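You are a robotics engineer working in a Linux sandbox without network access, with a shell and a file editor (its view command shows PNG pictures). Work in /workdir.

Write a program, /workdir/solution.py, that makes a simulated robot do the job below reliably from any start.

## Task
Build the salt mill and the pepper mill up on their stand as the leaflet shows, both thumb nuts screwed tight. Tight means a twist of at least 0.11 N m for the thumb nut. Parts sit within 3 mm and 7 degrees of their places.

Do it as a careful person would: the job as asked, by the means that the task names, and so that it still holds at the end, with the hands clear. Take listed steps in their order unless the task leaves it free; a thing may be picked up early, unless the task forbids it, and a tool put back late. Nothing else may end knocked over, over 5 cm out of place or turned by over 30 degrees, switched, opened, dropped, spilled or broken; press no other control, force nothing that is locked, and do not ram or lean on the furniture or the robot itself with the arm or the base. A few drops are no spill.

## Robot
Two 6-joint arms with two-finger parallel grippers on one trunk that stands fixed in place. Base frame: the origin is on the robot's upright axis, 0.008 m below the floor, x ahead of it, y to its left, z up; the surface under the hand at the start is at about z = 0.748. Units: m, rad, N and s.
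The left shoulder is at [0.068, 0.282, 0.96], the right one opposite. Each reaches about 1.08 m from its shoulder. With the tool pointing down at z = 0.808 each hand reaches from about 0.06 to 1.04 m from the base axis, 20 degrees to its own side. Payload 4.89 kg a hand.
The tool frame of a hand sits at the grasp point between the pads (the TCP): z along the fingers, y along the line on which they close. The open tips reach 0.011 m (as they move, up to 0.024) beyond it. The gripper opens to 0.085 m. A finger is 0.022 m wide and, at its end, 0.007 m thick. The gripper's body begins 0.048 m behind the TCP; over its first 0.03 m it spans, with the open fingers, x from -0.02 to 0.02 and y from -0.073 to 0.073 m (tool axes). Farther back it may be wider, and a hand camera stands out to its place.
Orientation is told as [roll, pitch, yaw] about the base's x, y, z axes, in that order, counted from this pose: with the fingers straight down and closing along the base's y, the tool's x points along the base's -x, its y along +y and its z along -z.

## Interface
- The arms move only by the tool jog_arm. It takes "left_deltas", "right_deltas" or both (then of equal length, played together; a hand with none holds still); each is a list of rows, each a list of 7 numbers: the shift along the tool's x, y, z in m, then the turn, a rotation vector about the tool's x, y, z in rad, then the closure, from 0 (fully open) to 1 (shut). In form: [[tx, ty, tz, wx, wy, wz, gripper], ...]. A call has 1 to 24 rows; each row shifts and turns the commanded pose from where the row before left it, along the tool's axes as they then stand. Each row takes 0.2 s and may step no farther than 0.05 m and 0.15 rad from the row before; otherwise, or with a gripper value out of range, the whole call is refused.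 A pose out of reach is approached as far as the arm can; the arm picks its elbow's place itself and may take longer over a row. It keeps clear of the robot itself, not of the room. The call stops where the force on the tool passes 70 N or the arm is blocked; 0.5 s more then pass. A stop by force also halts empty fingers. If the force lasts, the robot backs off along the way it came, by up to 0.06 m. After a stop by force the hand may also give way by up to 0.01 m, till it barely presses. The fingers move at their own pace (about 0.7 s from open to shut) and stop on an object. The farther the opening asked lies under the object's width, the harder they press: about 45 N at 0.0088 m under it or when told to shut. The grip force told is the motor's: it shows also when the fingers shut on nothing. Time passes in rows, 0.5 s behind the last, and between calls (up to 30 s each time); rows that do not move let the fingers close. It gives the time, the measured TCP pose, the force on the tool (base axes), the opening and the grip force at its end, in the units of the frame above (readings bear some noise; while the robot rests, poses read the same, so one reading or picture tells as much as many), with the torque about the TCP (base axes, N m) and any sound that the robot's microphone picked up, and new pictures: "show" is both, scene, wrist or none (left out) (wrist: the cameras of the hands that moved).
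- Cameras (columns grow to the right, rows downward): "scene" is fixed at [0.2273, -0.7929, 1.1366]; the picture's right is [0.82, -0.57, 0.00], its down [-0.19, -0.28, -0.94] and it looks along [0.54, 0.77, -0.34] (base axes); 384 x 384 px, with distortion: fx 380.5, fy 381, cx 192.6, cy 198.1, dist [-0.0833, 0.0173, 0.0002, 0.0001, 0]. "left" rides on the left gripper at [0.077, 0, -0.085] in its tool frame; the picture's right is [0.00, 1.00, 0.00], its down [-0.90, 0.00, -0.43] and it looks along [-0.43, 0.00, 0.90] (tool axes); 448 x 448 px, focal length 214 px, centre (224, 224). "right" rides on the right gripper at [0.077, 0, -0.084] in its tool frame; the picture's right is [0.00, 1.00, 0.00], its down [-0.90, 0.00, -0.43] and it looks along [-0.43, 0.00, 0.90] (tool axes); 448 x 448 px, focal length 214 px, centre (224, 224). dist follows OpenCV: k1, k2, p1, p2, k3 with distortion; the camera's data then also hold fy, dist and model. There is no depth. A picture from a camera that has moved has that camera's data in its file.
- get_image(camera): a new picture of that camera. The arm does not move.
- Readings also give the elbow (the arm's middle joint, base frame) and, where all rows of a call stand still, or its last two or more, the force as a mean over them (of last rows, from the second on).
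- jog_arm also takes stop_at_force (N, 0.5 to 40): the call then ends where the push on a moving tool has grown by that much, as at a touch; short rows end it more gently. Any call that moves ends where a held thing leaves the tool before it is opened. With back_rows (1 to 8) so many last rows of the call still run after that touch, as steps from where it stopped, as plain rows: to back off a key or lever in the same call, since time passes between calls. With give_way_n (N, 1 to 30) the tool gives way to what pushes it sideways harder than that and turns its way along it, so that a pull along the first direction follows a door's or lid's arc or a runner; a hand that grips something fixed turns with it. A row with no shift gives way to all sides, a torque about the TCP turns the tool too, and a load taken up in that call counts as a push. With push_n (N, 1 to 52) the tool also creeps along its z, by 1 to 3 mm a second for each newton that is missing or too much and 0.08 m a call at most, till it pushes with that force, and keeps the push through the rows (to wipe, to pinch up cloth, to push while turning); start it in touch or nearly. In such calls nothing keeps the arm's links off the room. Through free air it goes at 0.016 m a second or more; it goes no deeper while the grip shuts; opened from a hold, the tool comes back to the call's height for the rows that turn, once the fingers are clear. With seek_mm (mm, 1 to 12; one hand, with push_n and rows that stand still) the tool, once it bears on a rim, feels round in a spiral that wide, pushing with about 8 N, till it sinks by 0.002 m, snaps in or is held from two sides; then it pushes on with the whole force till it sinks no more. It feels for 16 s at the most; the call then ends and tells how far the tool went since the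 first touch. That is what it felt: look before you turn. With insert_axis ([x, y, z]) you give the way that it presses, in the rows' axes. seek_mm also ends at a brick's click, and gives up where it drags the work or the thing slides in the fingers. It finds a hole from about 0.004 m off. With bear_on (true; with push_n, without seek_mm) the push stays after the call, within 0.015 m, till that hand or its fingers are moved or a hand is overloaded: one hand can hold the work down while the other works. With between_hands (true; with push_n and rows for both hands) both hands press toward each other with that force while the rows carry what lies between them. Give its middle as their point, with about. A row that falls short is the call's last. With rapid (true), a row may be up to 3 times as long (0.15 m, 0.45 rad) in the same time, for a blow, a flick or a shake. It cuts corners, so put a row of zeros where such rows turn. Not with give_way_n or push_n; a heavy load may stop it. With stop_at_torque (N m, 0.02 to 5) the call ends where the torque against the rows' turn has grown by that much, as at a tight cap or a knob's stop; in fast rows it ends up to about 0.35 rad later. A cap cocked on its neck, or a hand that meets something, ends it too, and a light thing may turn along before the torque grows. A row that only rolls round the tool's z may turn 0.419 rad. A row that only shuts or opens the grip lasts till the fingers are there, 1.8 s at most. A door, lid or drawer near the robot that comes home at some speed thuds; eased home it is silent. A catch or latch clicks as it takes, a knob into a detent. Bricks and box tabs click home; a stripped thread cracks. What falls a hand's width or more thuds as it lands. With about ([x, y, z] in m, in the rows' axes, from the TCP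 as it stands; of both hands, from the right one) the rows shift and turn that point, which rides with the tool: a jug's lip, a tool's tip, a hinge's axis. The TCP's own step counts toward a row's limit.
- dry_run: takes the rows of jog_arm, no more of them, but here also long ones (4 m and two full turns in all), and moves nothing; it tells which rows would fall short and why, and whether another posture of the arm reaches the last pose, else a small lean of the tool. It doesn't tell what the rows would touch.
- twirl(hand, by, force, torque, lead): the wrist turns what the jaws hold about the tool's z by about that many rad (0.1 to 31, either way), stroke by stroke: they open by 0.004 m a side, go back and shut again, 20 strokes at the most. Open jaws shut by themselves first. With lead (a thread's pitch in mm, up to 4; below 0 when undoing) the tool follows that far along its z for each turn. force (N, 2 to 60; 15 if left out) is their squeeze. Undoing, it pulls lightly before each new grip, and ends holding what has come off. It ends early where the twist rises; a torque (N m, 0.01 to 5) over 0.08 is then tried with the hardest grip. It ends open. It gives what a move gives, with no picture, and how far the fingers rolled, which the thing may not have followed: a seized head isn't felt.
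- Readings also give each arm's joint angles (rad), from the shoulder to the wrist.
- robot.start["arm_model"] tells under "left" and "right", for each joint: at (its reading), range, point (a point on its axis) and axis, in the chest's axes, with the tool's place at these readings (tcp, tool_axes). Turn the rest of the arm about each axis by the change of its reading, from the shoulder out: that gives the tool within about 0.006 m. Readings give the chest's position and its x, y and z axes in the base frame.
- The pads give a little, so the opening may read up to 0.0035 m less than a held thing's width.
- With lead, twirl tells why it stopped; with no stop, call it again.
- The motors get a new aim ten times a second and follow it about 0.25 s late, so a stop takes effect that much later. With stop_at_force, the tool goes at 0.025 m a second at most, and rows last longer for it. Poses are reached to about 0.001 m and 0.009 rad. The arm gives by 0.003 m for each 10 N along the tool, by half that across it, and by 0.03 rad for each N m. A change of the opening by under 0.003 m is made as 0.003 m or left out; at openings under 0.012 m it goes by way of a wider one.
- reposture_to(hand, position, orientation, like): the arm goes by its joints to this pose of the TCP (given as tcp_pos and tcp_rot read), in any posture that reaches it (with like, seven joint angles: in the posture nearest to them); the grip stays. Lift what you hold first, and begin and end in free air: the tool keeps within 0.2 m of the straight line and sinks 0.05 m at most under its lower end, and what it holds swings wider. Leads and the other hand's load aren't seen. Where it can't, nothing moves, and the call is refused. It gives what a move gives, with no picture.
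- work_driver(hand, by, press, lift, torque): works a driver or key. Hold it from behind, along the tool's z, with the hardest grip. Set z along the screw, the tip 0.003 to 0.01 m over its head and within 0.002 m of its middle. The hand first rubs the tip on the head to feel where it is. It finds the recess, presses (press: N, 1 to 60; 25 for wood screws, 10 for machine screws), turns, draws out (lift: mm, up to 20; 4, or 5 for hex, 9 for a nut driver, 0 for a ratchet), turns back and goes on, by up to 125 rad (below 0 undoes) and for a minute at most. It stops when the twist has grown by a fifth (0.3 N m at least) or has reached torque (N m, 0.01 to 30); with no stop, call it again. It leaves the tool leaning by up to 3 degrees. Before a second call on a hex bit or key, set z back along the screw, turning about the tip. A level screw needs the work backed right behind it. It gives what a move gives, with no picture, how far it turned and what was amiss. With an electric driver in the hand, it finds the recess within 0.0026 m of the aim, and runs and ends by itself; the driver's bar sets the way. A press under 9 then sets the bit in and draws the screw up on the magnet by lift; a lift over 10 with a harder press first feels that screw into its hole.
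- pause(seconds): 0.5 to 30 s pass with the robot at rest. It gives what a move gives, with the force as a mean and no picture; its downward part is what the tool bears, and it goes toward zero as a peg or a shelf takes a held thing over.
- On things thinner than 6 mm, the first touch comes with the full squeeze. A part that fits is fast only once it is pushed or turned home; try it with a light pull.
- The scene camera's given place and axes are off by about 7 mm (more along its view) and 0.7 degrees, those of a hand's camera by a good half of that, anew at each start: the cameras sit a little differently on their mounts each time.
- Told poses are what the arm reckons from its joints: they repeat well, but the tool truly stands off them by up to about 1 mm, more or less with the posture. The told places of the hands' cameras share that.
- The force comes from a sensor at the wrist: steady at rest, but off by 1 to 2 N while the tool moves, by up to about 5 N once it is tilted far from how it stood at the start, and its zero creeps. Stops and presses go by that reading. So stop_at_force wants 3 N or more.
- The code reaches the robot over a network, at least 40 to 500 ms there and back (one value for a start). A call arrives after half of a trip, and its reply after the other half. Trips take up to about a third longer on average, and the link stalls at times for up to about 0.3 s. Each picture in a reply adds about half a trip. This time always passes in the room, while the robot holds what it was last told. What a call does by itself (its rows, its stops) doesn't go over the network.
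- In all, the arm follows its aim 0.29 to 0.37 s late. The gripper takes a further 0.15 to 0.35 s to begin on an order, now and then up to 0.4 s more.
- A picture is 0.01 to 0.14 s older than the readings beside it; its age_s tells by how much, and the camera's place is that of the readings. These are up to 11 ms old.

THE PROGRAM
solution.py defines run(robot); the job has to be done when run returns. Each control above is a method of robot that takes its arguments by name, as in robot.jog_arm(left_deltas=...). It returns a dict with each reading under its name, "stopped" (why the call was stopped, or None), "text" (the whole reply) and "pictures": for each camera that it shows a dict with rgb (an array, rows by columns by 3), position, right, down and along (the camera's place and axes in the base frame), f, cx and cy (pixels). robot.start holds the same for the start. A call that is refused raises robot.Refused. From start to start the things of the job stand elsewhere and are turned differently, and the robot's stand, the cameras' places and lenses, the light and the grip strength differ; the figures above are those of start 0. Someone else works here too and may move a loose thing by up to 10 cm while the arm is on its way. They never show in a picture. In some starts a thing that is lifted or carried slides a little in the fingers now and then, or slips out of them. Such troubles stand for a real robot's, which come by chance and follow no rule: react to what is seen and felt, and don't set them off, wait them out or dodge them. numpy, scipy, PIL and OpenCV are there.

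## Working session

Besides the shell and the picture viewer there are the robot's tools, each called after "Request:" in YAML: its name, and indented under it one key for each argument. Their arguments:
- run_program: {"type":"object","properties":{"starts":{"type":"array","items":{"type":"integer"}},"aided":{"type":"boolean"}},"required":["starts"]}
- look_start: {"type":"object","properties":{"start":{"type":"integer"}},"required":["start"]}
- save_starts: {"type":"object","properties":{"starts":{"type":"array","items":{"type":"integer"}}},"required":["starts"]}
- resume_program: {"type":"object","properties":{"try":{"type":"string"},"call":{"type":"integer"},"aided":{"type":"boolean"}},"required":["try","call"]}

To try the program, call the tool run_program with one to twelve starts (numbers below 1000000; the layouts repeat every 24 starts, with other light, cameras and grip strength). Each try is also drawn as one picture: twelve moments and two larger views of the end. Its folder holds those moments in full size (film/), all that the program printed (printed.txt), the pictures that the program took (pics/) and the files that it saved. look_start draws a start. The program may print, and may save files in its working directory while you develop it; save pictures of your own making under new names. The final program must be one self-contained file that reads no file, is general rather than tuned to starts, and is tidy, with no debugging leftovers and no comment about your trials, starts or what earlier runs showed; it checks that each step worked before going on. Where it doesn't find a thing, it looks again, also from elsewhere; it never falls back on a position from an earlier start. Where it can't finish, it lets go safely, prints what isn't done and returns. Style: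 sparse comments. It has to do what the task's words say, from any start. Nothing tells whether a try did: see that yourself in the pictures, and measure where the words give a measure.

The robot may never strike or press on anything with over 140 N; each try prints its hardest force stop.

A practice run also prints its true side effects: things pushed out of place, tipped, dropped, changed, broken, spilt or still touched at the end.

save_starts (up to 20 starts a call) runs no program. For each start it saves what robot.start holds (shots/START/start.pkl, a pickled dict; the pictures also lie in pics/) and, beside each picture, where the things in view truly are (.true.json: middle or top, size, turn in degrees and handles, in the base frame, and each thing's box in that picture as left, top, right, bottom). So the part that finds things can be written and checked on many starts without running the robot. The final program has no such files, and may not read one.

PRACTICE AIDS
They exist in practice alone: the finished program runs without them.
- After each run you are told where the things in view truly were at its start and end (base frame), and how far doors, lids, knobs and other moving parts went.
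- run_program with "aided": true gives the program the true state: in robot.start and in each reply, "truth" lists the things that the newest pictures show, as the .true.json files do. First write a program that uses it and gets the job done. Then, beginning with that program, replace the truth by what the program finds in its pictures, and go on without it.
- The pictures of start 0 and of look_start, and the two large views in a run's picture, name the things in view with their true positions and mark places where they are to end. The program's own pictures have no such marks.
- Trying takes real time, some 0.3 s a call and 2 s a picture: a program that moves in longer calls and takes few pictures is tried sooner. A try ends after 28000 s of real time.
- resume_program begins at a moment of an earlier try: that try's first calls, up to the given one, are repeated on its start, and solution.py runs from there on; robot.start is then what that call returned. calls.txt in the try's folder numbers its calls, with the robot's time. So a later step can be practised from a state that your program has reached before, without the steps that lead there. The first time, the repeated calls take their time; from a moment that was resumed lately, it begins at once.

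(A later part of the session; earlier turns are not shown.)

Request:
run_program:
  starts: [0,1,2,3,5,8,10,11,15,16,19,21]
  aided: true

```text
start 0: the program ran to its end; ended at 1576 s after 700 calls; force stops 0; side effects: none; picture: runs/016_start0/film.png
truly, at the start (base frame, m): slate mill stand middle [0.753, -0.1, 0.762], turned -88.0 degrees; white burr shaft middle [0.789, 0.154, 0.831], turned -78.0 degrees; white burr ring middle [0.785, -0.321, 0.77], turned 92.0 degrees; coil spring middle [0.749, 0.266, 0.771], turned 138.0 degrees; red bush middle [0.499, -0.071, 0.753], turned 81.0 degrees; pale mill body middle [0.87, -0.059, 0.792], turned -5.0 degrees; black shaft guide middle [0.556, 0.181, 0.755], turned -23.0 degrees; pale mill head middle [0.678, -0.426, 0.775], turned -158.0 degrees; grey burr shaft middle [0.886, -0.329, 0.831], turned -87.0 degrees; grey burr ring middle [0.705, 0.134, 0.77], turned -78.0 degrees; coil spring middle [0.633, -0.061, 0.759], turned 87.0 degrees; red bush middle [0.476, -0.355, 0.753], turned -67.0 degrees; dark mill body middle [0.882, -0.134, 0.792], turned 178.0 degrees; black shaft guide middle [0.726, -0.359, 0.768], turned 116.0 degrees; dark mill head middle [0.705, 0.055, 0.778], turned -133.0 degrees; thumb nut middle [0.864, 0.303, 0.757], turned -147.0 degrees
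truly, at the end (base frame, m): slate mill stand middle [0.753, -0.1, 0.762], turned -88.0 degrees; pale mill body middle [0.751, -0.047, 0.816], turned -18.0 degrees; pale mill head middle [0.751, -0.047, 0.878], turned -117.0 degrees; grey burr ring middle [0.755, -0.152, 0.777], turned -17.0 degrees; dark mill body middle [0.754, -0.152, 0.816], turned 179.0 degrees; dark mill head middle [0.754, -0.152, 0.878], turned -148.0 degrees; thumb nut middle [0.754, -0.152, 0.905], turned 7.0 degrees; thumb nut middle [0.751, -0.047, 0.905], turned 104.0 degrees
560 salt body: the body did not go on
684 salt body: the body did not go on
797 salt body: the body did not go on
1576 Both mills are built and their nuts are tight.

start 1: the program ran to its end; ended at 813 s after 392 calls; force stops 0; side effects: none; picture: runs/016_start1/film.png
truly, at the start (base frame, m): slate mill stand middle [0.608, 0.017, 0.755], turned -92.0 degrees; white burr shaft middle [0.752, 0.271, 0.823], turned -92.0 degrees; white burr ring middle [0.621, -0.229, 0.764], turned -93.0 degrees; coil spring middle [0.53, 0.358, 0.753], turned 76.0 degrees; red bush middle [0.621, 0.195, 0.759], turned 23.0 degrees; pale mill body middle [0.503, 0.279, 0.786], turned -4.0 degrees; black shaft guide middle [0.838, 0.291, 0.749], turned 110.0 degrees; pale mill head middle [0.49, -0.182, 0.766], turned 64.0 degrees; grey burr shaft middle [0.705, -0.235, 0.823], turned -93.0 degrees; grey burr ring middle [0.679, 0.264, 0.764], turned 147.0 degrees; coil spring middle [0.691, -0.103, 0.747], turned -6.0 degrees; red bush middle [0.734, -0.117, 0.747], turned 81.0 degrees; dark mill body middle [0.697, -0.356, 0.797], turned 162.0 degrees; black shaft guide middle [0.555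, -0.233, 0.761], turned 79.0 degrees; dark mill head middle [0.718, 0.186, 0.771], turned 57.0 degrees; thumb nut middle [0.783, 0.199, 0.763], turned 64.0 degrees
truly, at the end (base frame, m): slate mill stand middle [0.608, 0.017, 0.755], turned -92.0 degrees; white burr shaft middle [0.61, 0.068, 0.83], turned -92.0 degrees; white burr ring middle [0.611, 0.068, 0.771], turned -92.0 degrees; coil spring middle [0.53, 0.358, 0.753], turned 76.0 degrees; red bush middle [0.621, 0.195, 0.759], turned 23.0 degrees; pale mill body middle [0.503, 0.279, 0.786], turned -4.0 degrees; black shaft guide middle [0.838, 0.291, 0.749], turned 110.0 degrees; pale mill head middle [0.49, -0.182, 0.766], turned 64.0 degrees; grey burr shaft middle [0.606, -0.035, 0.83], turned -92.0 degrees; grey burr ring middle [0.607, -0.034, 0.771], turned 147.0 degrees; red bush middle [0.734, -0.117, 0.747], turned 81.0 degrees; dark mill body middle [0.697, -0.356, 0.797], turned 162.0 degrees; black shaft guide middle [0.555, -0.233, 0.761], turned 79.0 degrees; dark mill head middle [0.718, 0.186, 0.771], turned 57.0 degrees; thumb nut middle [0.783, 0.199, 0.763], turned 64.0 degrees; thumb nut middle [0.567, -0.158, 0.763], turned 24.0 degrees
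302 pepper ring: the fingers did not close on the ring
399 salt spring: the fingers did not close on the spring
479 salt spring: the fingers did not close on the spring
520 salt spring: the fingers did not close on the spring
614 salt spring: the fingers did not close on the spring
650 salt spring: the fingers did not close on the spring
688 salt spring: the fingers did not close on the spring
725 salt spring: the fingers did not close on the spring
768 salt spring: the fingers did not close on the spring
808 salt spring: the fingers did not close on the spring
808 Stopped: the spring of the salt mill could not be fitted
813 Not done: salt spring, pepper spring, salt bush, pepper bush, salt body, pepper body, salt guide, pepper guide, salt head, pepper head, salt nut, pepper nut

start 2: the program ran to its end; ended at 1395 s after 492 calls; force stops 0; side effects: none; picture: runs/016_start2/film.png
truly, at the start (base frame, m): slate mill stand middle [0.745, -0.127, 0.757], turned -102.0 degrees; white burr shaft middle [0.932, 0.111, 0.824], turned -105.0 degrees; white burr ring middle [0.708, -0.373, 0.765], turned -69.0 degrees; coil spring middle [0.678, -0.05, 0.754], turned -22.0 degrees; red bush middle [0.674, 0.162, 0.749], turned -157.0 degrees; pale mill body middle [0.938, 0.168, 0.798], turned -84.0 degrees; black shaft guide middle [0.769, 0.303, 0.751], turned 111.0 degrees; pale mill head middle [0.731, -0.523, 0.767], turned -72.0 degrees; grey burr shaft middle [0.777, -0.388, 0.824], turned -105.0 degrees; grey burr ring middle [0.791, 0.107, 0.765], turned 80.0 degrees; coil spring middle [0.852, -0.246, 0.754], turned -140.0 degrees; red bush middle [0.622, -0.438, 0.761], turned -87.0 degrees; dark mill body middle [0.657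, -0.251, 0.798], turned 98.0 degrees; black shaft guide middle [0.803, -0.504, 0.753], turned -34.0 degrees; dark mill head middle [0.88, -0.093, 0.761], turned 113.0 degrees; thumb nut middle [0.948, 0.056, 0.764], turned -117.0 degrees
truly, at the end (base frame, m): slate mill stand middle [0.745, -0.127, 0.757], turned -102.0 degrees; pale mill body middle [0.756, -0.076, 0.809], turned -99.0 degrees; pale mill head middle [0.756, -0.077, 0.87], turned -26.0 degrees; dark mill body middle [0.735, -0.177, 0.809], turned 69.0 degrees; dark mill head middle [0.735, -0.177, 0.87], turned 114.0 degrees; thumb nut middle [0.735, -0.177, 0.896], turned -121.0 degrees
1395 Both mills are built and their nuts are tight.

start 3: the program ran to its end; ended at 80 s after 42 calls; force stops 0; side effects: none; picture: runs/016_start3/film.png
truly, at the start (base frame, m): slate mill stand middle [0.759, -0.02, 0.753], turned -82.0 degrees; white burr shaft middle [0.776, 0.27, 0.822], turned -79.0 degrees; white burr ring middle [0.764, -0.244, 0.761], turned 69.0 degrees; coil spring middle [0.606, 0.22, 0.762], turned -125.0 degrees; red bush middle [0.848, 0.105, 0.745], turned -162.0 degrees; pale mill body middle [0.897, 0.311, 0.764], turned 108.0 degrees; black shaft guide middle [0.688, 0.407, 0.747], turned -117.0 degrees; pale mill head middle [0.688, -0.367, 0.763], turned 86.0 degrees; grey burr shaft middle [0.886, -0.233, 0.822], turned -76.0 degrees; grey burr ring middle [0.674, 0.276, 0.761], turned -4.0 degrees; coil spring middle [0.91, -0.101, 0.75], turned 53.0 degrees; red bush middle [0.877, 0.038, 0.745], turned 155.0 degrees; dark mill body middle [0.97, -0.286, 0.784], turned -87.0 degrees; black shaft guide middle [0.887, -0.378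, 0.753], turned 97.0 degrees; dark mill head middle [0.617, 0.007, 0.757], turned 171.0 degrees; thumb nut middle [0.551, 0.26, 0.75], turned -80.0 degrees
truly, at the end (base frame, m): slate mill stand middle [0.759, -0.02, 0.753], turned -82.0 degrees; white burr shaft middle [0.776, 0.27, 0.822], turned -79.0 degrees; white burr ring middle [0.764, -0.244, 0.761], turned 69.0 degrees; coil spring middle [0.606, 0.22, 0.762], turned -125.0 degrees; red bush middle [0.848, 0.105, 0.745], turned -162.0 degrees; pale mill body middle [0.897, 0.311, 0.764], turned 108.0 degrees; black shaft guide middle [0.688, 0.407, 0.747], turned -117.0 degrees; pale mill head middle [0.688, -0.367, 0.763], turned 86.0 degrees; grey burr shaft middle [0.886, -0.233, 0.822], turned -76.0 degrees; grey burr ring middle [0.674, 0.276, 0.761], turned -4.0 degrees; coil spring middle [0.91, -0.101, 0.75], turned 53.0 degrees; red bush middle [0.877, 0.038, 0.745], turned 155.0 degrees; dark mill body middle [0.97, -0.286, 0.784], turned -87.0 degrees; black shaft guide middle [0.887, -0.378, 0.753], turned 97.0 degrees; dark mill head middle [0.617, 0.007, 0.757], turned 171.0 degrees; thumb nut middle [0.551, 0.26, 0.75], turned -80.0 degrees
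80 Stopped: there is no clear way for the arm
80 Not done: salt shaft, pepper shaft, salt ring, pepper ring, salt spring, pepper spring, salt bush, pepper bush, salt body, pepper body, salt guide, pepper guide, salt head, pepper head, salt nut, pepper nut

start 5: the program ran to its end; ended at 1247 s after 698 calls; force stops 0; side effects: none; picture: runs/016_start5/film.png
truly, at the start (base frame, m): slate mill stand middle [0.693, -0.02, 0.759], turned -101.0 degrees; white burr shaft middle [0.758, 0.198, 0.825], turned -95.0 degrees; white burr ring middle [0.586, -0.25, 0.767], turned -167.0 degrees; coil spring middle [0.559, -0.009, 0.757], turned 5.0 degrees; red bush middle [0.475, -0.048, 0.751], turned -116.0 degrees; pale mill body middle [0.637, 0.141, 0.8], turned -106.0 degrees; black shaft guide middle [0.842, 0.256, 0.753], turned 11.0 degrees; pale mill head middle [0.774, -0.432, 0.763], turned 92.0 degrees; grey burr shaft middle [0.714, -0.268, 0.825], turned -96.0 degrees; grey burr ring middle [0.677, 0.203, 0.767], turned -95.0 degrees; coil spring middle [0.687, -0.432, 0.757], turned 122.0 degrees; red bush middle [0.461, -0.327, 0.751], turned 100.0 degrees; dark mill body middle [0.588, -0.343, 0.8], turned 6.0 degrees; black shaft guide middle [0.722, -0.159, 0.76], turned -19.0 degrees; dark mill head middle [0.561, 0.272, 0.771], turned 161.0 degrees; thumb nut middle [0.78, 0.348, 0.755], turned -108.0 degrees
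truly, at the end (base frame, m): slate mill stand middle [0.693, -0.02, 0.759], turned -101.0 degrees; white burr shaft middle [0.462, 0.07, 0.813], turned -127.0 degrees; white burr ring middle [0.586, -0.25, 0.767], turned -167.0 degrees; coil spring middle [0.559, -0.009, 0.757], turned 5.0 degrees; red bush middle [0.475, -0.048, 0.751], turned -116.0 degrees; pale mill body middle [0.635, 0.138, 0.8], turned -104.0 degrees; black shaft guide middle [0.842, 0.256, 0.753], turned 11.0 degrees; pale mill head middle [0.774, -0.432, 0.763], turned 92.0 degrees; grey burr shaft middle [0.714, -0.268, 0.825], turned -96.0 degrees; grey burr ring middle [0.673, 0.202, 0.767], turned -93.0 degrees; coil spring middle [0.687, -0.432, 0.757], turned 122.0 degrees; red bush middle [0.461, -0.327, 0.751], turned 100.0 degrees; dark mill body middle [0.588, -0.343, 0.8], turned 6.0 degrees; black shaft guide middle [0.722, -0.159, 0.76], turned -19.0 degrees; dark mill head middle [0.554, 0.268, 0.771], turned 160.0 degrees; thumb nut middle [0.569, 0.034, 0.755], turned -110.0 degrees
438 salt shaft: the shaft did not go on
540 salt shaft: the shaft did not go on
659 salt shaft: the shaft did not go on
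774 salt shaft: the shaft did not go on
885 salt shaft: the shaft did not go on
1001 salt shaft: the shaft did not go on
1118 salt shaft: the shaft did not go on
1231 salt shaft: the shaft did not go on
1243 Stopped: the shaft of the salt mill could not be fitted
1247 Not done: salt shaft, pepper shaft, salt ring, pepper ring, salt spring, pepper spring, salt bush, pepper bush, salt body, pepper body, salt guide, pepper guide, salt head, pepper head, salt nut, pepper nut

start 8: the program ran to its end; ended at 606 s after 299 calls; force stops 0; side effects: none; picture: runs/016_start8/film.png
truly, at the start (base frame, m): slate mill stand middle [0.688, -0.033, 0.764], turned -87.0 degrees; white burr shaft middle [0.734, 0.211, 0.837], turned -84.0 degrees; white burr ring middle [0.724, -0.288, 0.773], turned -83.0 degrees; coil spring middle [0.769, 0.091, 0.762], turned 149.0 degrees; red bush middle [0.591, 0.15, 0.769], turned -138.0 degrees; pale mill body middle [0.742, 0.43, 0.775], turned -168.0 degrees; black shaft guide middle [0.471, 0.271, 0.758], turned 63.0 degrees; pale mill head middle [0.618, -0.239, 0.781], turned -65.0 degrees; grey burr shaft middle [0.804, -0.278, 0.837], turned -83.0 degrees; grey burr ring middle [0.649, 0.155, 0.773], turned -94.0 degrees; coil spring middle [0.516, -0.042, 0.762], turned -163.0 degrees; red bush middle [0.481, -0.002, 0.756], turned 167.0 degrees; dark mill body middle [0.883, -0.355, 0.797], turned -13.0 degrees; black shaft guide middle [0.619, -0.355, 0.771], turned 156.0 degrees; dark mill head middle [0.564, 0.294, 0.781], turned -17.0 degrees; thumb nut middle [0.808, 0.129, 0.762], turned -76.0 degrees
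truly, at the end (base frame, m): slate mill stand middle [0.688, -0.033, 0.764], turned -87.0 degrees; white burr shaft middle [0.685, 0.022, 0.845], turned -87.0 degrees; white burr ring middle [0.685, 0.022, 0.781], turned -83.0 degrees; coil spring middle [0.769, 0.091, 0.762], turned 149.0 degrees; red bush middle [0.591, 0.15, 0.769], turned -138.0 degrees; pale mill body middle [0.742, 0.43, 0.775], turned -168.0 degrees; pale mill head middle [0.618, -0.239, 0.781], turned -65.0 degrees; grey burr shaft middle [0.691, -0.088, 0.845], turned -87.0 degrees; grey burr ring middle [0.691, -0.089, 0.781], turned -61.0 degrees; coil spring middle [0.516, -0.042, 0.762], turned -163.0 degrees; red bush middle [0.481, -0.002, 0.756], turned 167.0 degrees; dark mill body middle [0.883, -0.355, 0.797], turned -13.0 degrees; black shaft guide middle [0.619, -0.355, 0.771], turned 156.0 degrees; dark mill head middle [0.564, 0.294, 0.781], turned -17.0 degrees; thumb nut middle [0.808, 0.129, 0.762], turned -76.0 degrees; thumb nut middle [0.759, -0.195, 0.773], turned 68.0 degrees
291 salt spring: no hand can get at the spring
324 salt spring: the fingers did not close on the spring
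362 salt spring: the fingers did not close on the spring
400 salt spring: the fingers did not close on the spring
440 salt spring: the fingers did not close on the spring
482 salt spring: the fingers did not close on the spring
520 salt spring: the fingers did not close on the spring
560 salt spring: the fingers did not close on the spring
601 salt spring: the fingers did not close on the spring
601 Stopped: the spring of the salt mill could not be fitted
606 Not done: salt spring, pepper spring, salt bush, pepper bush, salt body, pepper body, salt guide, pepper guide, salt head, pepper head, salt nut, pepper nut

start 10: the program ran to its end; ended at 629 s after 315 calls; force stops 0; side effects: none; picture: runs/016_start10/film.png
truly, at the start (base frame, m): slate mill stand middle [0.689, -0.035, 0.751], turned -76.0 degrees; white burr shaft middle [0.781, 0.205, 0.824], turned -97.0 degrees; white burr ring middle [0.616, -0.276, 0.76], turned -97.0 degrees; coil spring middle [0.812, 0.011, 0.748], turned 158.0 degrees; red bush middle [0.637, 0.343, 0.755], turned -63.0 degrees; pale mill body middle [0.699, 0.436, 0.762], turned -97.0 degrees; black shaft guide middle [0.879, 0.295, 0.744], turned -134.0 degrees; pale mill head middle [0.572, -0.361, 0.768], turned 51.0 degrees; grey burr shaft middle [0.706, -0.288, 0.824], turned -97.0 degrees; grey burr ring middle [0.647, 0.249, 0.76], turned -87.0 degrees; coil spring middle [0.78, -0.205, 0.748], turned -42.0 degrees; red bush middle [0.569, 0.023, 0.742], turned 99.0 degrees; dark mill body middle [0.501, -0.244, 0.796], turned 153.0 degrees; black shaft guide middle [0.505, -0.024, 0.744], turned 0.0 degrees; dark mill head middle [0.56, 0.347, 0.762], turned 74.0 degrees; thumb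 nut middle [0.8, 0.05, 0.749], turned -81.0 degrees
truly, at the end (base frame, m): slate mill stand middle [0.689, -0.035, 0.751], turned -76.0 degrees; white burr shaft middle [0.676, 0.02, 0.831], turned -76.0 degrees; white burr ring middle [0.675, 0.019, 0.767], turned -172.0 degrees; coil spring middle [0.812, 0.011, 0.748], turned 158.0 degrees; red bush middle [0.637, 0.343, 0.755], turned -63.0 degrees; pale mill body middle [0.699, 0.436, 0.762], turned -97.0 degrees; black shaft guide middle [0.879, 0.295, 0.744], turned -134.0 degrees; pale mill head middle [0.572, -0.361, 0.768], turned 51.0 degrees; grey burr shaft middle [0.703, -0.088, 0.831], turned -77.0 degrees; grey burr ring middle [0.703, -0.089, 0.767], turned -117.0 degrees; coil spring middle [0.78, -0.205, 0.748], turned -42.0 degrees; red bush middle [0.569, 0.023, 0.742], turned 99.0 degrees; dark mill body middle [0.501, -0.244, 0.796], turned 153.0 degrees; black shaft guide middle [0.505, -0.024, 0.744], turned 0.0 degrees; dark mill head middle [0.56, 0.347, 0.762], turned 74.0 degrees; thumb nut middle [0.8, 0.05, 0.749], turned -81.0 degrees
323 salt spring: no hand can get at the spring
385 salt spring: the fingers did not close on the spring
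420 salt spring: the fingers did not close on the spring
456 salt spring: the fingers did not close on the spring
490 salt spring: the fingers did not close on the spring
523 salt spring: the fingers did not close on the spring
557 salt spring: the fingers did not close on the spring
590 salt spring: the fingers did not close on the spring
625 salt spring: the fingers did not close on the spring
625 Stopped: the spring of the salt mill could not be fitted
629 Not done: salt spring, pepper spring, salt bush, pepper bush, salt body, pepper body, salt guide, pepper guide, salt head, pepper head, salt nut, pepper nut

start 11: the program ran to its end; ended at 1839 s after 981 calls; force stops 0; side effects: none; picture: runs/016_start11/film.png
truly, at the start (base frame, m): slate mill stand middle [0.705, -0.056, 0.756], turned -108.0 degrees; white burr shaft middle [0.855, 0.155, 0.826], turned -102.0 degrees; white burr ring middle [0.66, -0.284, 0.765], turned -102.0 degrees; coil spring middle [0.797, 0.112, 0.766], turned 16.0 degrees; pale mill body middle [0.985, 0.188, 0.766], turned 73.0 degrees; black shaft guide middle [0.682, 0.33, 0.757], turned -49.0 degrees; pale mill head middle [0.602, -0.227, 0.772], turned 91.0 degrees; grey burr shaft middle [0.746, -0.304, 0.826], turned -102.0 degrees; grey burr ring middle [0.813, 0.232, 0.765], turned -9.0 degrees; coil spring middle [0.844, -0.07, 0.753], turned -146.0 degrees; red bush middle [0.619, -0.446, 0.748], turned 102.0 degrees; dark mill body middle [0.467, -0.236, 0.766], turned -108.0 degrees; black shaft guide middle [0.717, -0.404, 0.762], turned 44.0 degrees; dark mill head middle [0.922, 0.304, 0.76], turned 72.0 degrees; thumb nut middle [0.599, 0.006, 0.751], turned -170.0 degrees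; thumb nut middle [0.823, -0.411, 0.751], turned 14.0 degrees
truly, at the end (base frame, m): slate mill stand middle [0.705, -0.056, 0.756], turned -108.0 degrees; white burr shaft middle [0.721, -0.005, 0.833], turned -108.0 degrees; white burr ring middle [0.66, -0.284, 0.765], turned -102.0 degrees; coil spring middle [0.797, 0.112, 0.766], turned 16.0 degrees; pale mill body middle [0.985, 0.188, 0.766], turned 73.0 degrees; black shaft guide middle [0.682, 0.33, 0.757], turned -49.0 degrees; pale mill head middle [0.602, -0.227, 0.772], turned 91.0 degrees; grey burr shaft middle [0.688, -0.106, 0.833], turned -112.0 degrees; grey burr ring middle [0.813, 0.232, 0.765], turned -9.0 degrees; coil spring middle [0.844, -0.07, 0.753], turned -146.0 degrees; red bush middle [0.619, -0.446, 0.748], turned 102.0 degrees; dark mill body middle [0.467, -0.236, 0.766], turned -108.0 degrees; black shaft guide middle [0.717, -0.404, 0.762], turned 44.0 degrees; dark mill head middle [0.922, 0.304, 0.76], turned 72.0 degrees; thumb nut middle [0.599, 0.006, 0.751], turned -170.0 degrees; thumb nut middle [0.823, -0.411, 0.751], turned 14.0 degrees
493 salt ring: a ring was not found
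658 salt ring: a ring was not found
823 salt ring: a ring was not found
984 salt ring: a ring was not found
1150 salt ring: a ring was not found
1303 salt ring: a ring was not found
1471 salt ring: a ring was not found
1667 salt ring: a ring was not found
1831 salt ring: a ring was not found
1831 Stopped: the ring of the salt mill could not be fitted
1839 Not done: salt ring, pepper ring, salt spring, pepper spring, salt bush, pepper bush, salt body, pepper body, salt guide, pepper guide, salt head, pepper head, salt nut, pepper nut

start 15: the program ran to its end; ended at 588 s after 293 calls; force stops 0; side effects: none; picture: runs/016_start15/film.png
truly, at the start (base frame, m): slate mill stand middle [0.673, 0.102, 0.743], turned -147.0 degrees; white burr shaft middle [0.704, 0.327, 0.808], turned -91.0 degrees; white burr ring middle [0.662, -0.128, 0.751], turned -86.0 degrees; coil spring middle [0.74, 0.404, 0.752], turned -20.0 degrees; red bush middle [0.554, 0.242, 0.747], turned -67.0 degrees; pale mill body middle [0.524, 0.428, 0.783], turned 106.0 degrees; black shaft guide middle [0.792, 0.369, 0.737], turned 163.0 degrees; pale mill head middle [0.652, -0.061, 0.758], turned 111.0 degrees; grey burr shaft middle [0.742, -0.124, 0.808], turned -86.0 degrees; grey burr ring middle [0.58, 0.318, 0.751], turned -95.0 degrees; coil spring middle [0.607, -0.159, 0.752], turned -54.0 degrees; red bush middle [0.651, -0.279, 0.735], turned 173.0 degrees; dark mill body middle [0.828, -0.256, 0.753], turned 61.0 degrees; black shaft guide middle [0.57, -0.053, 0.748], turned -131.0 degrees; dark mill head middle [0.619, 0.529, 0.747], turned 113.0 degrees; thumb nut middle [0.669, 0.2, 0.739], turned -142.0 degrees
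truly, at the end (base frame, m): slate mill stand middle [0.673, 0.102, 0.743], turned -147.0 degrees; white burr shaft middle [0.714, 0.129, 0.814], turned -146.0 degrees; white burr ring middle [0.715, 0.129, 0.757], turned -71.0 degrees; red bush middle [0.554, 0.242, 0.747], turned -67.0 degrees; pale mill body middle [0.524, 0.428, 0.783], turned 106.0 degrees; black shaft guide middle [0.792, 0.369, 0.737], turned 163.0 degrees; pale mill head middle [0.652, -0.061, 0.758], turned 111.0 degrees; grey burr shaft middle [0.632, 0.074, 0.814], turned -57.0 degrees; grey burr ring middle [0.632, 0.074, 0.757], turned -20.0 degrees; coil spring middle [0.607, -0.159, 0.752], turned -54.0 degrees; red bush middle [0.651, -0.279, 0.735], turned 173.0 degrees; dark mill body middle [0.828, -0.256, 0.753], turned 61.0 degrees; black shaft guide middle [0.57, -0.053, 0.748], turned -131.0 degrees; dark mill head middle [0.619, 0.529, 0.747], turned 113.0 degrees; thumb nut middle [0.669, 0.2, 0.739], turned -142.0 degrees; thumb nut middle [0.523, -0.154, 0.739], turned -144.0 degrees
303 salt spring: no hand can get at the spring
346 salt spring: the fingers did not close on the spring
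384 salt spring: the fingers did not close on the spring
408 salt spring: no hand can get at the spring
451 salt spring: the fingers did not close on the spring
472 salt spring: no hand can get at the spring
512 salt spring: the fingers did not close on the spring
545 salt spring: the fingers did not close on the spring
584 salt spring: the fingers did not close on the spring
584 Stopped: the spring of the salt mill could not be fitted
588 Not done: salt spring, pepper spring, salt bush, pepper bush, salt body, pepper body, salt guide, pepper guide, salt head, pepper head, salt nut, pepper nut

start 16: the program ran to its end; ended at 1345 s after 720 calls; force stops 1, the hardest at 78 N; side effects: none; picture: runs/016_start16/film.png
truly, at the start (base frame, m): slate mill stand middle [0.729, -0.006, 0.759], turned 74.0 degrees; white burr shaft middle [0.85, 0.214, 0.822], turned -103.0 degrees; white burr ring middle [0.655, -0.225, 0.767], turned -12.0 degrees; coil spring middle [0.582, 0.013, 0.756], turned -1.0 degrees; red bush middle [0.712, 0.127, 0.751], turned -94.0 degrees; pale mill body middle [0.834, 0.019, 0.768], turned -167.0 degrees; black shaft guide middle [0.951, 0.271, 0.753], turned -23.0 degrees; pale mill head middle [0.638, -0.402, 0.762], turned -23.0 degrees; grey burr shaft middle [0.726, -0.287, 0.822], turned -114.0 degrees; grey burr ring middle [0.773, 0.229, 0.767], turned -103.0 degrees; coil spring middle [0.517, -0.262, 0.751], turned 69.0 degrees; red bush middle [0.798, -0.067, 0.751], turned 121.0 degrees; dark mill body middle [0.776, -0.399, 0.768], turned 65.0 degrees; black shaft guide middle [0.533, -0.217, 0.753], turned 6.0 degrees; dark mill head middle [0.65, 0.364, 0.762], turned -7.0 degrees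; thumb nut middle [0.662, 0.276, 0.755], turned 23.0 degrees
truly, at the end (base frame, m): slate mill stand middle [0.729, -0.006, 0.759], turned 74.0 degrees; white burr shaft middle [0.85, 0.214, 0.822], turned -103.0 degrees; white burr ring middle [0.655, -0.225, 0.767], turned -12.0 degrees; coil spring middle [0.582, 0.013, 0.756], turned -1.0 degrees; red bush middle [0.712, 0.127, 0.751], turned -94.0 degrees; pale mill body middle [0.834, 0.019, 0.768], turned -167.0 degrees; black shaft guide middle [0.951, 0.271, 0.753], turned -23.0 degrees; pale mill head middle [0.638, -0.402, 0.762], turned -23.0 degrees; grey burr shaft middle [0.792, -0.332, 0.76], turned -124.0 degrees; grey burr ring middle [0.773, 0.229, 0.767], turned -103.0 degrees; coil spring middle [0.517, -0.262, 0.751], turned 69.0 degrees; red bush middle [0.798, -0.067, 0.751], turned 121.0 degrees; dark mill body middle [0.776, -0.398, 0.769], turned 65.0 degrees; black shaft guide middle [0.533, -0.217, 0.753], turned 6.0 degrees; dark mill head middle [0.65, 0.364, 0.762], turned -7.0 degrees; thumb nut middle [0.662, 0.276, 0.755], turned 23.0 degrees
262 salt shaft: stopped in row 8 (right hand): the force on the tool passed its limit at 78 N (the readings are from after the stop) (hand on the other arm); the commanded pose is now the measured one
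396 salt shaft: a shaft was not found
521 salt shaft: a shaft was not found
665 salt shaft: a shaft was not found
811 salt shaft: a shaft was not found
945 salt shaft: a shaft was not found
1067 salt shaft: a shaft was not found
1197 salt shaft: a shaft was not found
1338 salt shaft: a shaft was not found
1338 Stopped: the shaft of the salt mill could not be fitted
1345 Not done: salt shaft, pepper shaft, salt ring, pepper ring, salt spring, pepper spring, salt bush, pepper bush, salt body, pepper body, salt guide, pepper guide, salt head, pepper head, salt nut, pepper nut

start 19: the program ran to its end; ended at 688 s after 323 calls; force stops 0; side effects: none; picture: runs/016_start19/film.png
truly, at the start (base frame, m): slate mill stand middle [0.768, -0.06, 0.752], turned -95.0 degrees; white burr shaft middle [0.856, 0.185, 0.825], turned -99.0 degrees; white burr ring middle [0.709, -0.277, 0.761], turned 6.0 degrees; coil spring middle [0.672, 0.216, 0.762], turned 174.0 degrees; red bush middle [0.667, 0.104, 0.756], turned 74.0 degrees; pale mill body middle [0.869, 0.305, 0.797], turned -102.0 degrees; black shaft guide middle [0.802, 0.108, 0.758], turned -138.0 degrees; pale mill head middle [0.728, -0.469, 0.756], turned 109.0 degrees; grey burr shaft middle [0.834, -0.305, 0.825], turned -95.0 degrees; grey burr ring middle [0.77, 0.221, 0.761], turned 97.0 degrees; red bush middle [0.802, -0.458, 0.746], turned 174.0 degrees; dark mill body middle [0.803, -0.248, 0.797], turned 85.0 degrees; black shaft guide middle [0.601, -0.355, 0.748], turned 68.0 degrees; dark mill head middle [0.651, 0.002, 0.756], turned -80.0 degrees; thumb nut middle [0.768, 0.279, 0.76], turned 67.0 degrees; thumb nut middle [0.88, -0.424, 0.747], turned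 94.0 degrees
truly, at the end (base frame, m): slate mill stand middle [0.768, -0.06, 0.752], turned -95.0 degrees; white burr shaft middle [0.772, -0.005, 0.832], turned -95.0 degrees; white burr ring middle [0.773, -0.005, 0.768], turned -24.0 degrees; red bush middle [0.667, 0.104, 0.756], turned 74.0 degrees; pale mill body middle [0.869, 0.305, 0.797], turned -102.0 degrees; black shaft guide middle [0.802, 0.108, 0.758], turned -138.0 degrees; pale mill head middle [0.728, -0.469, 0.756], turned 109.0 degrees; grey burr shaft middle [0.764, -0.115, 0.832], turned -95.0 degrees; grey burr ring middle [0.764, -0.116, 0.768], turned 67.0 degrees; coil spring middle [0.897, -0.238, 0.743], turned 87.0 degrees; red bush middle [0.802, -0.458, 0.746], turned 174.0 degrees; dark mill body middle [0.803, -0.248, 0.797], turned 85.0 degrees; black shaft guide middle [0.601, -0.355, 0.748], turned 68.0 degrees; dark mill head middle [0.651, 0.002, 0.756], turned -80.0 degrees; thumb nut middle [0.768, 0.279, 0.76], turned 67.0 degrees; thumb nut middle [0.88, -0.424, 0.747], turned 94.0 degrees
366 salt spring: the fingers did not close on the spring
406 salt spring: the fingers did not close on the spring
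441 salt spring: the fingers did not close on the spring
480 salt spring: the fingers did not close on the spring
520 salt spring: the fingers did not close on the spring
558 salt spring: the fingers did not close on the spring
601 salt spring: the fingers did not close on the spring
646 salt spring: the fingers did not close on the spring
683 salt spring: the fingers did not close on the spring
683 Stopped: the spring of the salt mill could not be fitted
688 Not done: salt spring, pepper spring, salt bush, pepper bush, salt body, pepper body, salt guide, pepper guide, salt head, pepper head, salt nut, pepper nut

start 21: the program ran to its end; ended at 605 s after 304 calls; force stops 0; side effects: none; picture: runs/016_start21/film.png
truly, at the start (base frame, m): slate mill stand middle [0.684, 0.076, 0.749], turned -88.0 degrees; white burr shaft middle [0.758, 0.336, 0.816], turned -89.0 degrees; white burr ring middle [0.69, -0.132, 0.757], turned 172.0 degrees; coil spring middle [0.806, 0.324, 0.746], turned 93.0 degrees; red bush middle [0.792, 0.472, 0.744], turned -1.0 degrees; pale mill body middle [0.864, 0.394, 0.759], turned 90.0 degrees; black shaft guide middle [0.534, 0.397, 0.743], turned 175.0 degrees; pale mill head middle [0.618, -0.206, 0.764], turned 159.0 degrees; grey burr shaft middle [0.76, -0.167, 0.816], turned -90.0 degrees; grey burr ring middle [0.666, 0.359, 0.757], turned 13.0 degrees; coil spring middle [0.774, 0.212, 0.746], turned 14.0 degrees; red bush middle [0.552, 0.129, 0.741], turned 29.0 degrees; dark mill body middle [0.793, 0.015, 0.779], turned 121.0 degrees; black shaft guide middle [0.52, 0.066, 0.743], turned 37.0 degrees; dark mill head middle [0.695, 0.242, 0.764], turned -178.0 degrees; thumb nut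 middle [0.837, 0.456, 0.745], turned 38.0 degrees
truly, at the end (base frame, m): slate mill stand middle [0.684, 0.076, 0.749], turned -88.0 degrees; white burr shaft middle [0.682, 0.127, 0.823], turned -88.0 degrees; white burr ring middle [0.681, 0.127, 0.764], turned 157.0 degrees; coil spring middle [0.806, 0.324, 0.746], turned 93.0 degrees; red bush middle [0.792, 0.472, 0.744], turned -1.0 degrees; pale mill body middle [0.864, 0.394, 0.759], turned 90.0 degrees; black shaft guide middle [0.534, 0.397, 0.743], turned 175.0 degrees; pale mill head middle [0.618, -0.206, 0.764], turned 159.0 degrees; grey burr shaft middle [0.686, 0.025, 0.823], turned -88.0 degrees; grey burr ring middle [0.685, 0.025, 0.764], turned -16.0 degrees; coil spring middle [0.774, 0.212, 0.746], turned 14.0 degrees; red bush middle [0.552, 0.129, 0.741], turned 29.0 degrees; dark mill body middle [0.793, 0.015, 0.779], turned 121.0 degrees; black shaft guide middle [0.52, 0.066, 0.743], turned 37.0 degrees; dark mill head middle [0.695, 0.242, 0.764], turned -178.0 degrees; thumb nut middle [0.822, -0.07, 0.745], turned -53.0 degrees
312 salt spring: no hand can get at the spring
347 salt spring: the fingers did not close on the spring
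382 salt spring: the fingers did not close on the spring
419 salt spring: the fingers did not close on the spring
456 salt spring: the fingers did not close on the spring
491 salt spring: the fingers did not close on the spring
526 salt spring: the fingers did not close on the spring
561 salt spring: the fingers did not close on the spring
599 salt spring: the fingers did not close on the spring
599 Stopped: the spring of the salt mill could not be fitted
605 Not done: salt spring, pepper spring, salt bush, pepper bush, salt body, pepper body, salt guide, pepper guide, salt head, pepper head, salt nut, pepper nut
```

```bash
cd /workdir && for s in 0 1 2 3 5 8 10 11 15 16 19 21; do echo "== $s $(grep -h ' survey' runs/016_start$s/log.txt) $(grep -h cpu runs/016_start$s/log.txt)"; done; grep -A22 'FIT spring salt' runs/016_start21/log.txt | head -30 | cut -c1-150; sed -n 1,8p runs/016_start21/log.txt | cut -c1-150
```

```text
== 0 145 survey [ 752.4 -100.9  769.4] 271.7 1.067 2 16 [194.9  29.4 -21.6] 0.2 1576 cpu 73
== 1 157 survey [608.4  17.  762.6] 267.8 1.046 2 16 [203.9 -47.6 -21.1] 0.23 813 cpu 65
== 2 176 survey [ 745.2 -127.2  764. ] 258.1 1.035 2 16 [185.7 -32.7 -20.9] 0.22 1395 cpu 69
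== 3  80 cpu 3
== 5 213 survey [693.1 -20.5 766.2] 258.9 1.01 2 15 [141.8  18.  -20.4] 0.22 1247 cpu 55
== 8 128 survey [687.5 -33.6 772. ] 272.8 1.12 2 16 [169.7  15.7 -22.6] 0.21 606 cpu 64
== 10 123 survey [688.4 -33.7 758.7] 284.3 1.118 2 16 [153.1 -56.8 -22.6] 0.21 629 cpu 65
== 11 252 survey [703.1 -56.1 763.3] 251.7 1.081 2 13 [205.4 -10.2 -21.8] 0.21 1839 cpu 119
== 15 139 survey [672.8 101.9 749.9] 213.5 0.997 2 16 [153.2  -0.6 -20.1] 0.22 588 cpu 57
== 16 175 survey [728.9  -6.4 766.1] 74.1 0.977 2 15 [169.3 -50.9 -19.7] 0.21 1345 cpu 108
== 19 162 survey [768.3 -60.6 760.1] 265.6 1.121 2 16 [185.4  21.6 -22.6] 0.21 688 cpu 65
== 21 155 survey [682.9  75.6 755.5] 272.2 1.034 2 16 [180.   28.1 -20.9] 0.21 605 cpu 61
294 FIT spring salt call 167
302   examine 2 spring[634.8 109.6 761.1] tilt90 r0.65 b0.64 | coil  err[-139.2 -102.4   15.1] tilt0
310   examine 3 spring[635.1 109.8 761.1] tilt90 r0.59 b0.68 | coil  err[-138.9 -102.2   15.1] tilt0
312   examine 4 spring[638.9 110.5 757.4] tilt97 r0.57 b0.73 | coil  err[-135.1 -101.5   11.4] tilt0
312 PRINT salt spring: no hand can get at the spring
312 FIT spring salt call 176
323   examine 2 spring[637.7 109.6 761.1] tilt90 r0.91 b0.84 | coil  err[-136.3 -102.4   15.1] tilt0
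331   examine 3 spring[637.5 119.  761.1] tilt90 r0.68 b0.76 | coil  err[-136.5  -93.    15.1] tilt0
334   examine 4 spring[637.5 109.5 761.1] tilt90 r0.50 b0.69 | coil  err[-136.5 -102.5   15.1] tilt0
334   pick left lean 1.4 tilt 0.17 merit -0.33 held [ 7.4 -0.  23.9]
347 PRINT salt spring: the fingers did not close on the spring
347 FIT spring salt call 191
358   examine 2 spring[637.5 109.9 761.1] tilt90 r1.07 b0.88 | coil  err[-136.5 -102.1   15.1] tilt0
366   examine 3 spring[637.3 109.9 761.1] tilt90 r0.82 b0.85 | coil  err[-136.7 -102.1   15.1] tilt0
368   examine 4 spring[636.3 110.1 761.1] tilt90 r0.64 b0.84 | coil  err[-137.7 -101.9   15.1] tilt0
368   pick left lean -1.7 tilt 0.13 merit -0.15 held [ 9.9 -0.  22.9]
382 PRINT salt spring: the fingers did not close on the spring
382 FIT spring salt call 206
393   examine 2 spring[636.7 109.9 761.1] tilt90 r0.90 b0.84 | coil  err[-137.3 -102.1   15.1] tilt0
401   examine 3 spring[635.5 109.9 761.1] tilt90 r0.76 b0.73 | coil  err[-138.5 -102.1   15.1] tilt0
404   examine 4 spring[636.6 109.8 761.1] tilt90 r0.56 b0.77 | coil  err[-137.4 -102.2   15.1] tilt0
404   pick left lean 1.4 tilt 0.17 merit -0.09 held [ 6.3 -0.  23.6]
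419 PRINT salt spring: the fingers did not close on the spring
419 FIT spring salt call 224
431   examine 2 spring[634.3 109.5 761.1] tilt90 r0.86 b0.73 | coil  err[-139.7 -102.5   15.1] tilt0
438   examine 3 spring[637.  109.6 761.1] tilt90 r0.66 b0.75 | coil  err[-137.  -102.4   15.1] tilt0
442   examine 4 spring[637.3 109.5 761.1] tilt90 r0.55 b0.73 | coil  err[-136.7 -102.5   15.1] tilt0
442   pick left lean -1.7 tilt 0.13 merit -0.33 held [11.1  0.  23. ]
456 PRINT salt spring: the fingers did not close on the spring
456 FIT spring salt call 240
82   cand ring 23 [((689, -133), 1.06), ((664, 358), 1.01), ((518, 65), 0.49), ((725, 130), 0.4), ((723, 104), 0.37)]
82   cand body 23 [((792, 14), 1.06), ((863, 393), 0.88), ((606, -88), 0.44), ((601, 433), 0.19), ((753, 418), 0.18)]
82   cand head 23 [((616, -206), 1.03), ((694, 241), 0.98), ((536, 391), 0.26), ((843, 395), 0.22), ((517, 58), 0.21)]
82   cand guide 23 [((518, 65), 1.02), ((533, 397), 0.93), ((633, 21), 0.41), ((635, 130), 0.3), ((720, 158), 0.23)]
82   cand bush 23 [((550, 128), 1.02), ((791, 471), 0.69), ((641, 225), 0.32), ((556, -99), 0.25), ((642, 9), 0.18)]
82   cand shaft 23 [((759, -167), 0.94), ((756, 335), 0.87), ((760, -66), 0.53), ((691, 326), 0.38), ((746, 47), 0.31)]
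82   cand nut 23 [((821, -70), 1.05), ((836, 454), 1.01), ((637, 134), 0.73), ((755, 334), 0.6), ((636, 13), 0.59)]
82   cand spring 23 [((635, 103), 1.03), ((773, 211), 0.77), ((805, 322), 0.73), ((639, 110), 0.65), ((639, 139), 0.64)]
```

```bash
cd /workdir && sed -n '1,/FIT ring pepper/p' runs/016_start11/log.txt | head -48 | cut -c1-140; echo; sed -n '1,/STOP/p' runs/016_start16/log.txt | cut -c1-140
```

```text
78   cand ring 24 [((812, 231), 0.89), ((658, -284), 0.69), ((726, -122), 0.28), ((724, -404), 0.05), ((478, -232), -0.05)]
78   cand body 24 [((465, -236), 0.82), ((984, 187), 0.78), ((679, 112), 0.23), ((628, -281), 0.22), ((872, 265), 0.17)]
78   cand head 24 [((921, 303), 0.9), ((659, -284), 0.76), ((601, -228), 0.44), ((492, -242), 0.26), ((1014, 174), 0.13)]
78   cand guide 24 [((680, 329), 0.66), ((719, -404), 0.36), ((645, -81), 0.16), ((665, -283), 0.12), ((499, -230), -0.05)]
78   cand bush 24 [((617, -446), 1.02), ((904, 105), 1.02), ((682, -265), 0.21), ((638, -107), 0.19), ((633, -227), 0.08)]
78   cand shaft 24 [((853, 154), 1.07), ((745, -304), 0.46), ((664, 266), 0.43), ((635, -172), 0.32), ((747, -124), 0.07)]
78   cand nut 24 [((821, -411), 1.04), ((597, 5), 1.0), ((873, -155), 0.55), ((636, -100), 0.53), ((746, -306), 0.5)]
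78   cand spring 24 [((795, 112), 0.95), ((668, -10), 0.95), ((645, -81), 0.65), ((638, -102), 0.56), ((682, 22), 0.55)]
105   examine 2 body[ 465.6 -236.6  766.6] tilt90 r0.90 b-0.12 | dark  err[-1.4 -0.6  0.6] tilt91
111   examine 3 body[ 465.7 -236.6  766.6] tilt90 r0.87 b-0.12 | dark  err[-1.3 -0.6  0.6] tilt91
115   examine 4 body[ 465.8 -236.7  766.6] tilt90 r0.89 b-0.11 | dark  err[-1.2 -0.7  0.6] tilt91
126   examine 2 body[984.1 187.4 766.6] tilt90 r0.76 b0.62 | pale  err[-0.9 -0.6  0.6] tilt91
130   examine 3 body[984.5 187.8 766.6] tilt90 r0.73 b0.51 | pale  err[-0.5 -0.2  0.6] tilt91
133   examine 4 body[984.7 188.1 766.6] tilt90 r0.77 b0.58 | pale  err[-0.3  0.1  0.6] tilt91
142   examine 2 head[ 660.7 -284.5  759.3] tilt0 r0.36 b0.69 | pale  err[ 58.7 -57.5 -12.7] tilt0
146   examine 3 head[ 659.8 -283.9  759.3] tilt0 r0.50 b0.79 | pale  err[ 57.8 -56.9 -12.7] tilt0
149   examine 4 head[ 659.7 -283.7  759.3] tilt0 r0.50 b0.81 | pale  err[ 57.7 -56.7 -12.7] tilt0
154   examine 2 ring[ 667.2 -284.8  751.7] tilt0 r0.34 b0.73 | white err[  7.2  -0.8 -13.3] tilt0
159   examine 3 ring[ 661.  -283.9  751.7] tilt180 r0.36 b0.95 | white err[  1.    0.1 -13.3] tilt0
162   examine 4 ring[ 658.3 -284.8  751.7] tilt0 r0.32 b0.71 | white err[ -1.7  -0.8 -13.3] tilt0
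169   examine 2 guide[680.9 329.9 756.5] tilt42 r0.74 b-0.64 | black err[-1.1 -0.1 -0.5] tilt42
173   examine 3 guide[681.  329.8 756.5] tilt42 r0.72 b-0.55 | black err[-1.  -0.2 -0.5] tilt42
175   examine 4 guide[681.  329.9 756.5] tilt42 r0.67 b-0.56 | black err[-1.  -0.1 -0.5] tilt42
183   examine 2 head[ 603.3 -226.1  759.3] tilt0 r0.26 b0.62 | pale  err[  1.3   0.9 -12.7] tilt0
187   examine 2 shaft[ 750.9 -307.1  813.3] tilt0 r0.75 b-0.15 | grey  err[  4.9  -3.1 -12.7] tilt0
191   examine 3 shaft[ 750.9 -307.   813.3] tilt0 r0.62 b-0.15 | grey  err[  4.9  -3.  -12.7] tilt0
195   examine 4 shaft[ 744.8 -303.6  813.3] tilt0 r0.66 b-0.12 | grey  err[ -1.2   0.4 -12.7] tilt0
208   examine 2 guide[ 718.8 -405.1  757.2] tilt34 r0.39 b-0.31 | black err[ 1.8 -1.1 -4.8] tilt0
212   examine 3 guide[ 719.3 -404.7  757.4] tilt36 r0.33 b-0.44 | black err[ 2.3 -0.7 -4.6] tilt0
222   examine 4 guide[ 722.  -401.4  749. ] tilt0 r0.25 b-0.29 | black err[  5.    2.6 -13. ] tilt0
229   examine 2 ring[ 714.  -141.1  773.5] tilt0 r0.07 b0.03 | white err[ 54.  142.9   8.5] tilt0
234   examine 2 guide[641.3 -81.6 782.5] tilt90 r0.09 b0.07 | black err[-75.7 322.4  20.5] tilt0
240   examine 2 guide[ 665.9 -281.6  749. ] tilt0 r0.15 b0.61 | black err[-51.1 122.4 -13. ] tilt0
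245   examine 2 ring[ 714.7 -399.2  751.7] tilt0 r0.30 b-0.27 | white err[  54.7 -115.2  -13.3] tilt0
252   examine 3 ring[ 720.5 -404.2  751.7] tilt0 r0.23 b-0.19 | white err[  60.5 -120.2  -13.3] tilt0
252 survey [703.1 -56.1 763.3] 251.7 1.081 2 13 [205.4 -10.2 -21.8] 0.21
252 FIT shaft salt call 137
260   examine 2 shaft[854.4 153.7 825.6] tilt0 r0.95 b0.56 | white err[-0.6 -1.3 -0.4] tilt0
260   pick left lean 0 tilt 0.0 merit 1.92 held [-0.  0. 60.]
280   gripped w -0.4
285   hold shaft[720.3  -5.6 845.1] tilt0 r0.00 b0.00 | white err[ 0.3  0.4 -0.9] tilt0
288     touch 4.0 [ 0.7  0.1 -0. ]
288   seated [ 0.7  0.1 -0. ] [0.1, 0.3, 0.7]
291 FIT shaft pepper call 159
296   examine 2 shaft[ 744.6 -311.5  813.3] tilt0 r0.72 b-0.23 | grey  err[ -1.4  -7.5 -12.7] tilt0
299   examine 3 shaft[ 750.4 -308.8  813.3] tilt0 r0.60 b-0.23 | grey  err[  4.4  -4.8 -12.7] tilt0
304   examine 4 shaft[ 744.9 -303.6  813.3] tilt0 r0.64 b-0.12 | grey  err[ -1.1   0.4 -12.7] tilt0
304   pick right lean 0 tilt 0.0 merit 2.0 held [ 0.  0. 60.]

78   cand ring 23 [((654, -225), 1.06), ((772, 228), 0.91), ((898, -24), 0.6), ((748, -60), 0.52), ((748, 69), 0.24)]
78   cand body 23 [((833, 18), 0.88), ((775, -398), 0.8), ((637, -402), 0.42), ((853, 244), 0.41), ((692, 177), 0.34)]
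78   cand head 23 [((637, -402), 1.11), ((650, 363), 0.8), ((726, 114), 0.35), ((836, 39), 0.31), ((957, 275), 0.29)]
78   cand guide 23 [((532, -218), 0.96), ((950, 270), 0.91), ((739, -76), 0.12), ((782, 28), 0.12), ((739, -75), 0.1)]
78   cand bush 23 [((711, 126), 0.98), ((797, -67), 0.92), ((885, 225), 0.28), ((898, 282), 0.27), ((878, 193), 0.27)]
78   cand shaft 23 [((850, 213), 0.94), ((725, -287), 0.85), ((657, 220), 0.52), ((710, 145), 0.05), ((914, -14), 0.02)]
78   cand nut 23 [((661, 275), 1.14), ((833, -101), 1.05), ((752, -54), 0.6), ((746, -74), 0.58), ((776, 19), 0.44)]
78   cand spring 23 [((581, 12), 0.78), ((517, -261), 0.68), ((722, -284), 0.67), ((757, -49), 0.57), ((748, -75), 0.49)]
107   examine 2 body[833.8  18.8 769.1] tilt90 r1.04 b0.53 | pale  err[-0.2 -0.2  1.1] tilt91
110   examine 3 body[833.9  18.8 769.1] tilt90 r0.93 b0.53 | pale  err[-0.1 -0.2  1.1] tilt91
113   examine 4 body[833.9  18.7 769.1] tilt90 r0.96 b0.53 | pale  err[-0.1 -0.3  1.1] tilt91
122   examine 2 head[650.9 363.6 762.5] tilt0 r0.83 b-0.38 | dark  err[ 0.9 -0.4  0.5] tilt0
130   examine 2 body[ 775.6 -398.3  769.1] tilt90 r0.65 b-0.35 | dark  err[-0.4 -0.3  0.1] tilt91
137   examine 3 body[ 775.8 -398.3  769.1] tilt90 r0.65 b-0.29 | dark  err[-0.2 -0.3  0.1] tilt91
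140   examine 4 body[ 776.  -398.3  769.1] tilt90 r0.68 b-0.27 | dark  err[-0.  -0.3  0.1] tilt91
146   examine 2 shaft[ 746.1 -302.8  822.5] tilt0 r0.19 b-0.10 | grey  err[-45.9  29.2  62.5] tilt100
152   examine 2 spring[581.6  12.7 756.6] tilt0 r0.95 b0.29 | coil  err[-0.4 -0.3  0.6] tilt0
158   examine 2 spring[ 516.4 -262.   751.6] tilt90 r0.75 b0.30 | coil  err[-0.6 -0.   0.6] tilt90
164   examine 3 spring[ 516.4 -262.   751.6] tilt90 r0.82 b0.39 | coil  err[-0.6 -0.   0.6] tilt90
168   examine 4 spring[ 516.5 -262.   751.6] tilt90 r0.77 b0.36 | coil  err[-0.5 -0.   0.6] tilt90
175   examine 2 shaft[697.8 144.7 754.3] tilt94 r-0.34 b-0.23 | white err[-152.2  -69.3  -67.7] tilt0
175 survey [728.9  -6.4 766.1] 74.1 0.977 2 15 [169.3 -50.9 -19.7] 0.21
175 FIT shaft salt call 94
184   cand shaft 3 [((774, -48), 0.43), ((778, 2), 0.23), ((680, -15), 0.1), ((682, 25), 0.06)]
228   cand shaft 15 [((774, -48), 0.38), ((780, -32), 0.35), ((895, -114), 0.25), ((908, -1), 0.03)]
262   STOP 145 stopped in row 8 (right hand): the force on the tool passed its limit at 78 N (the readings are from after the stop) (hand on
```

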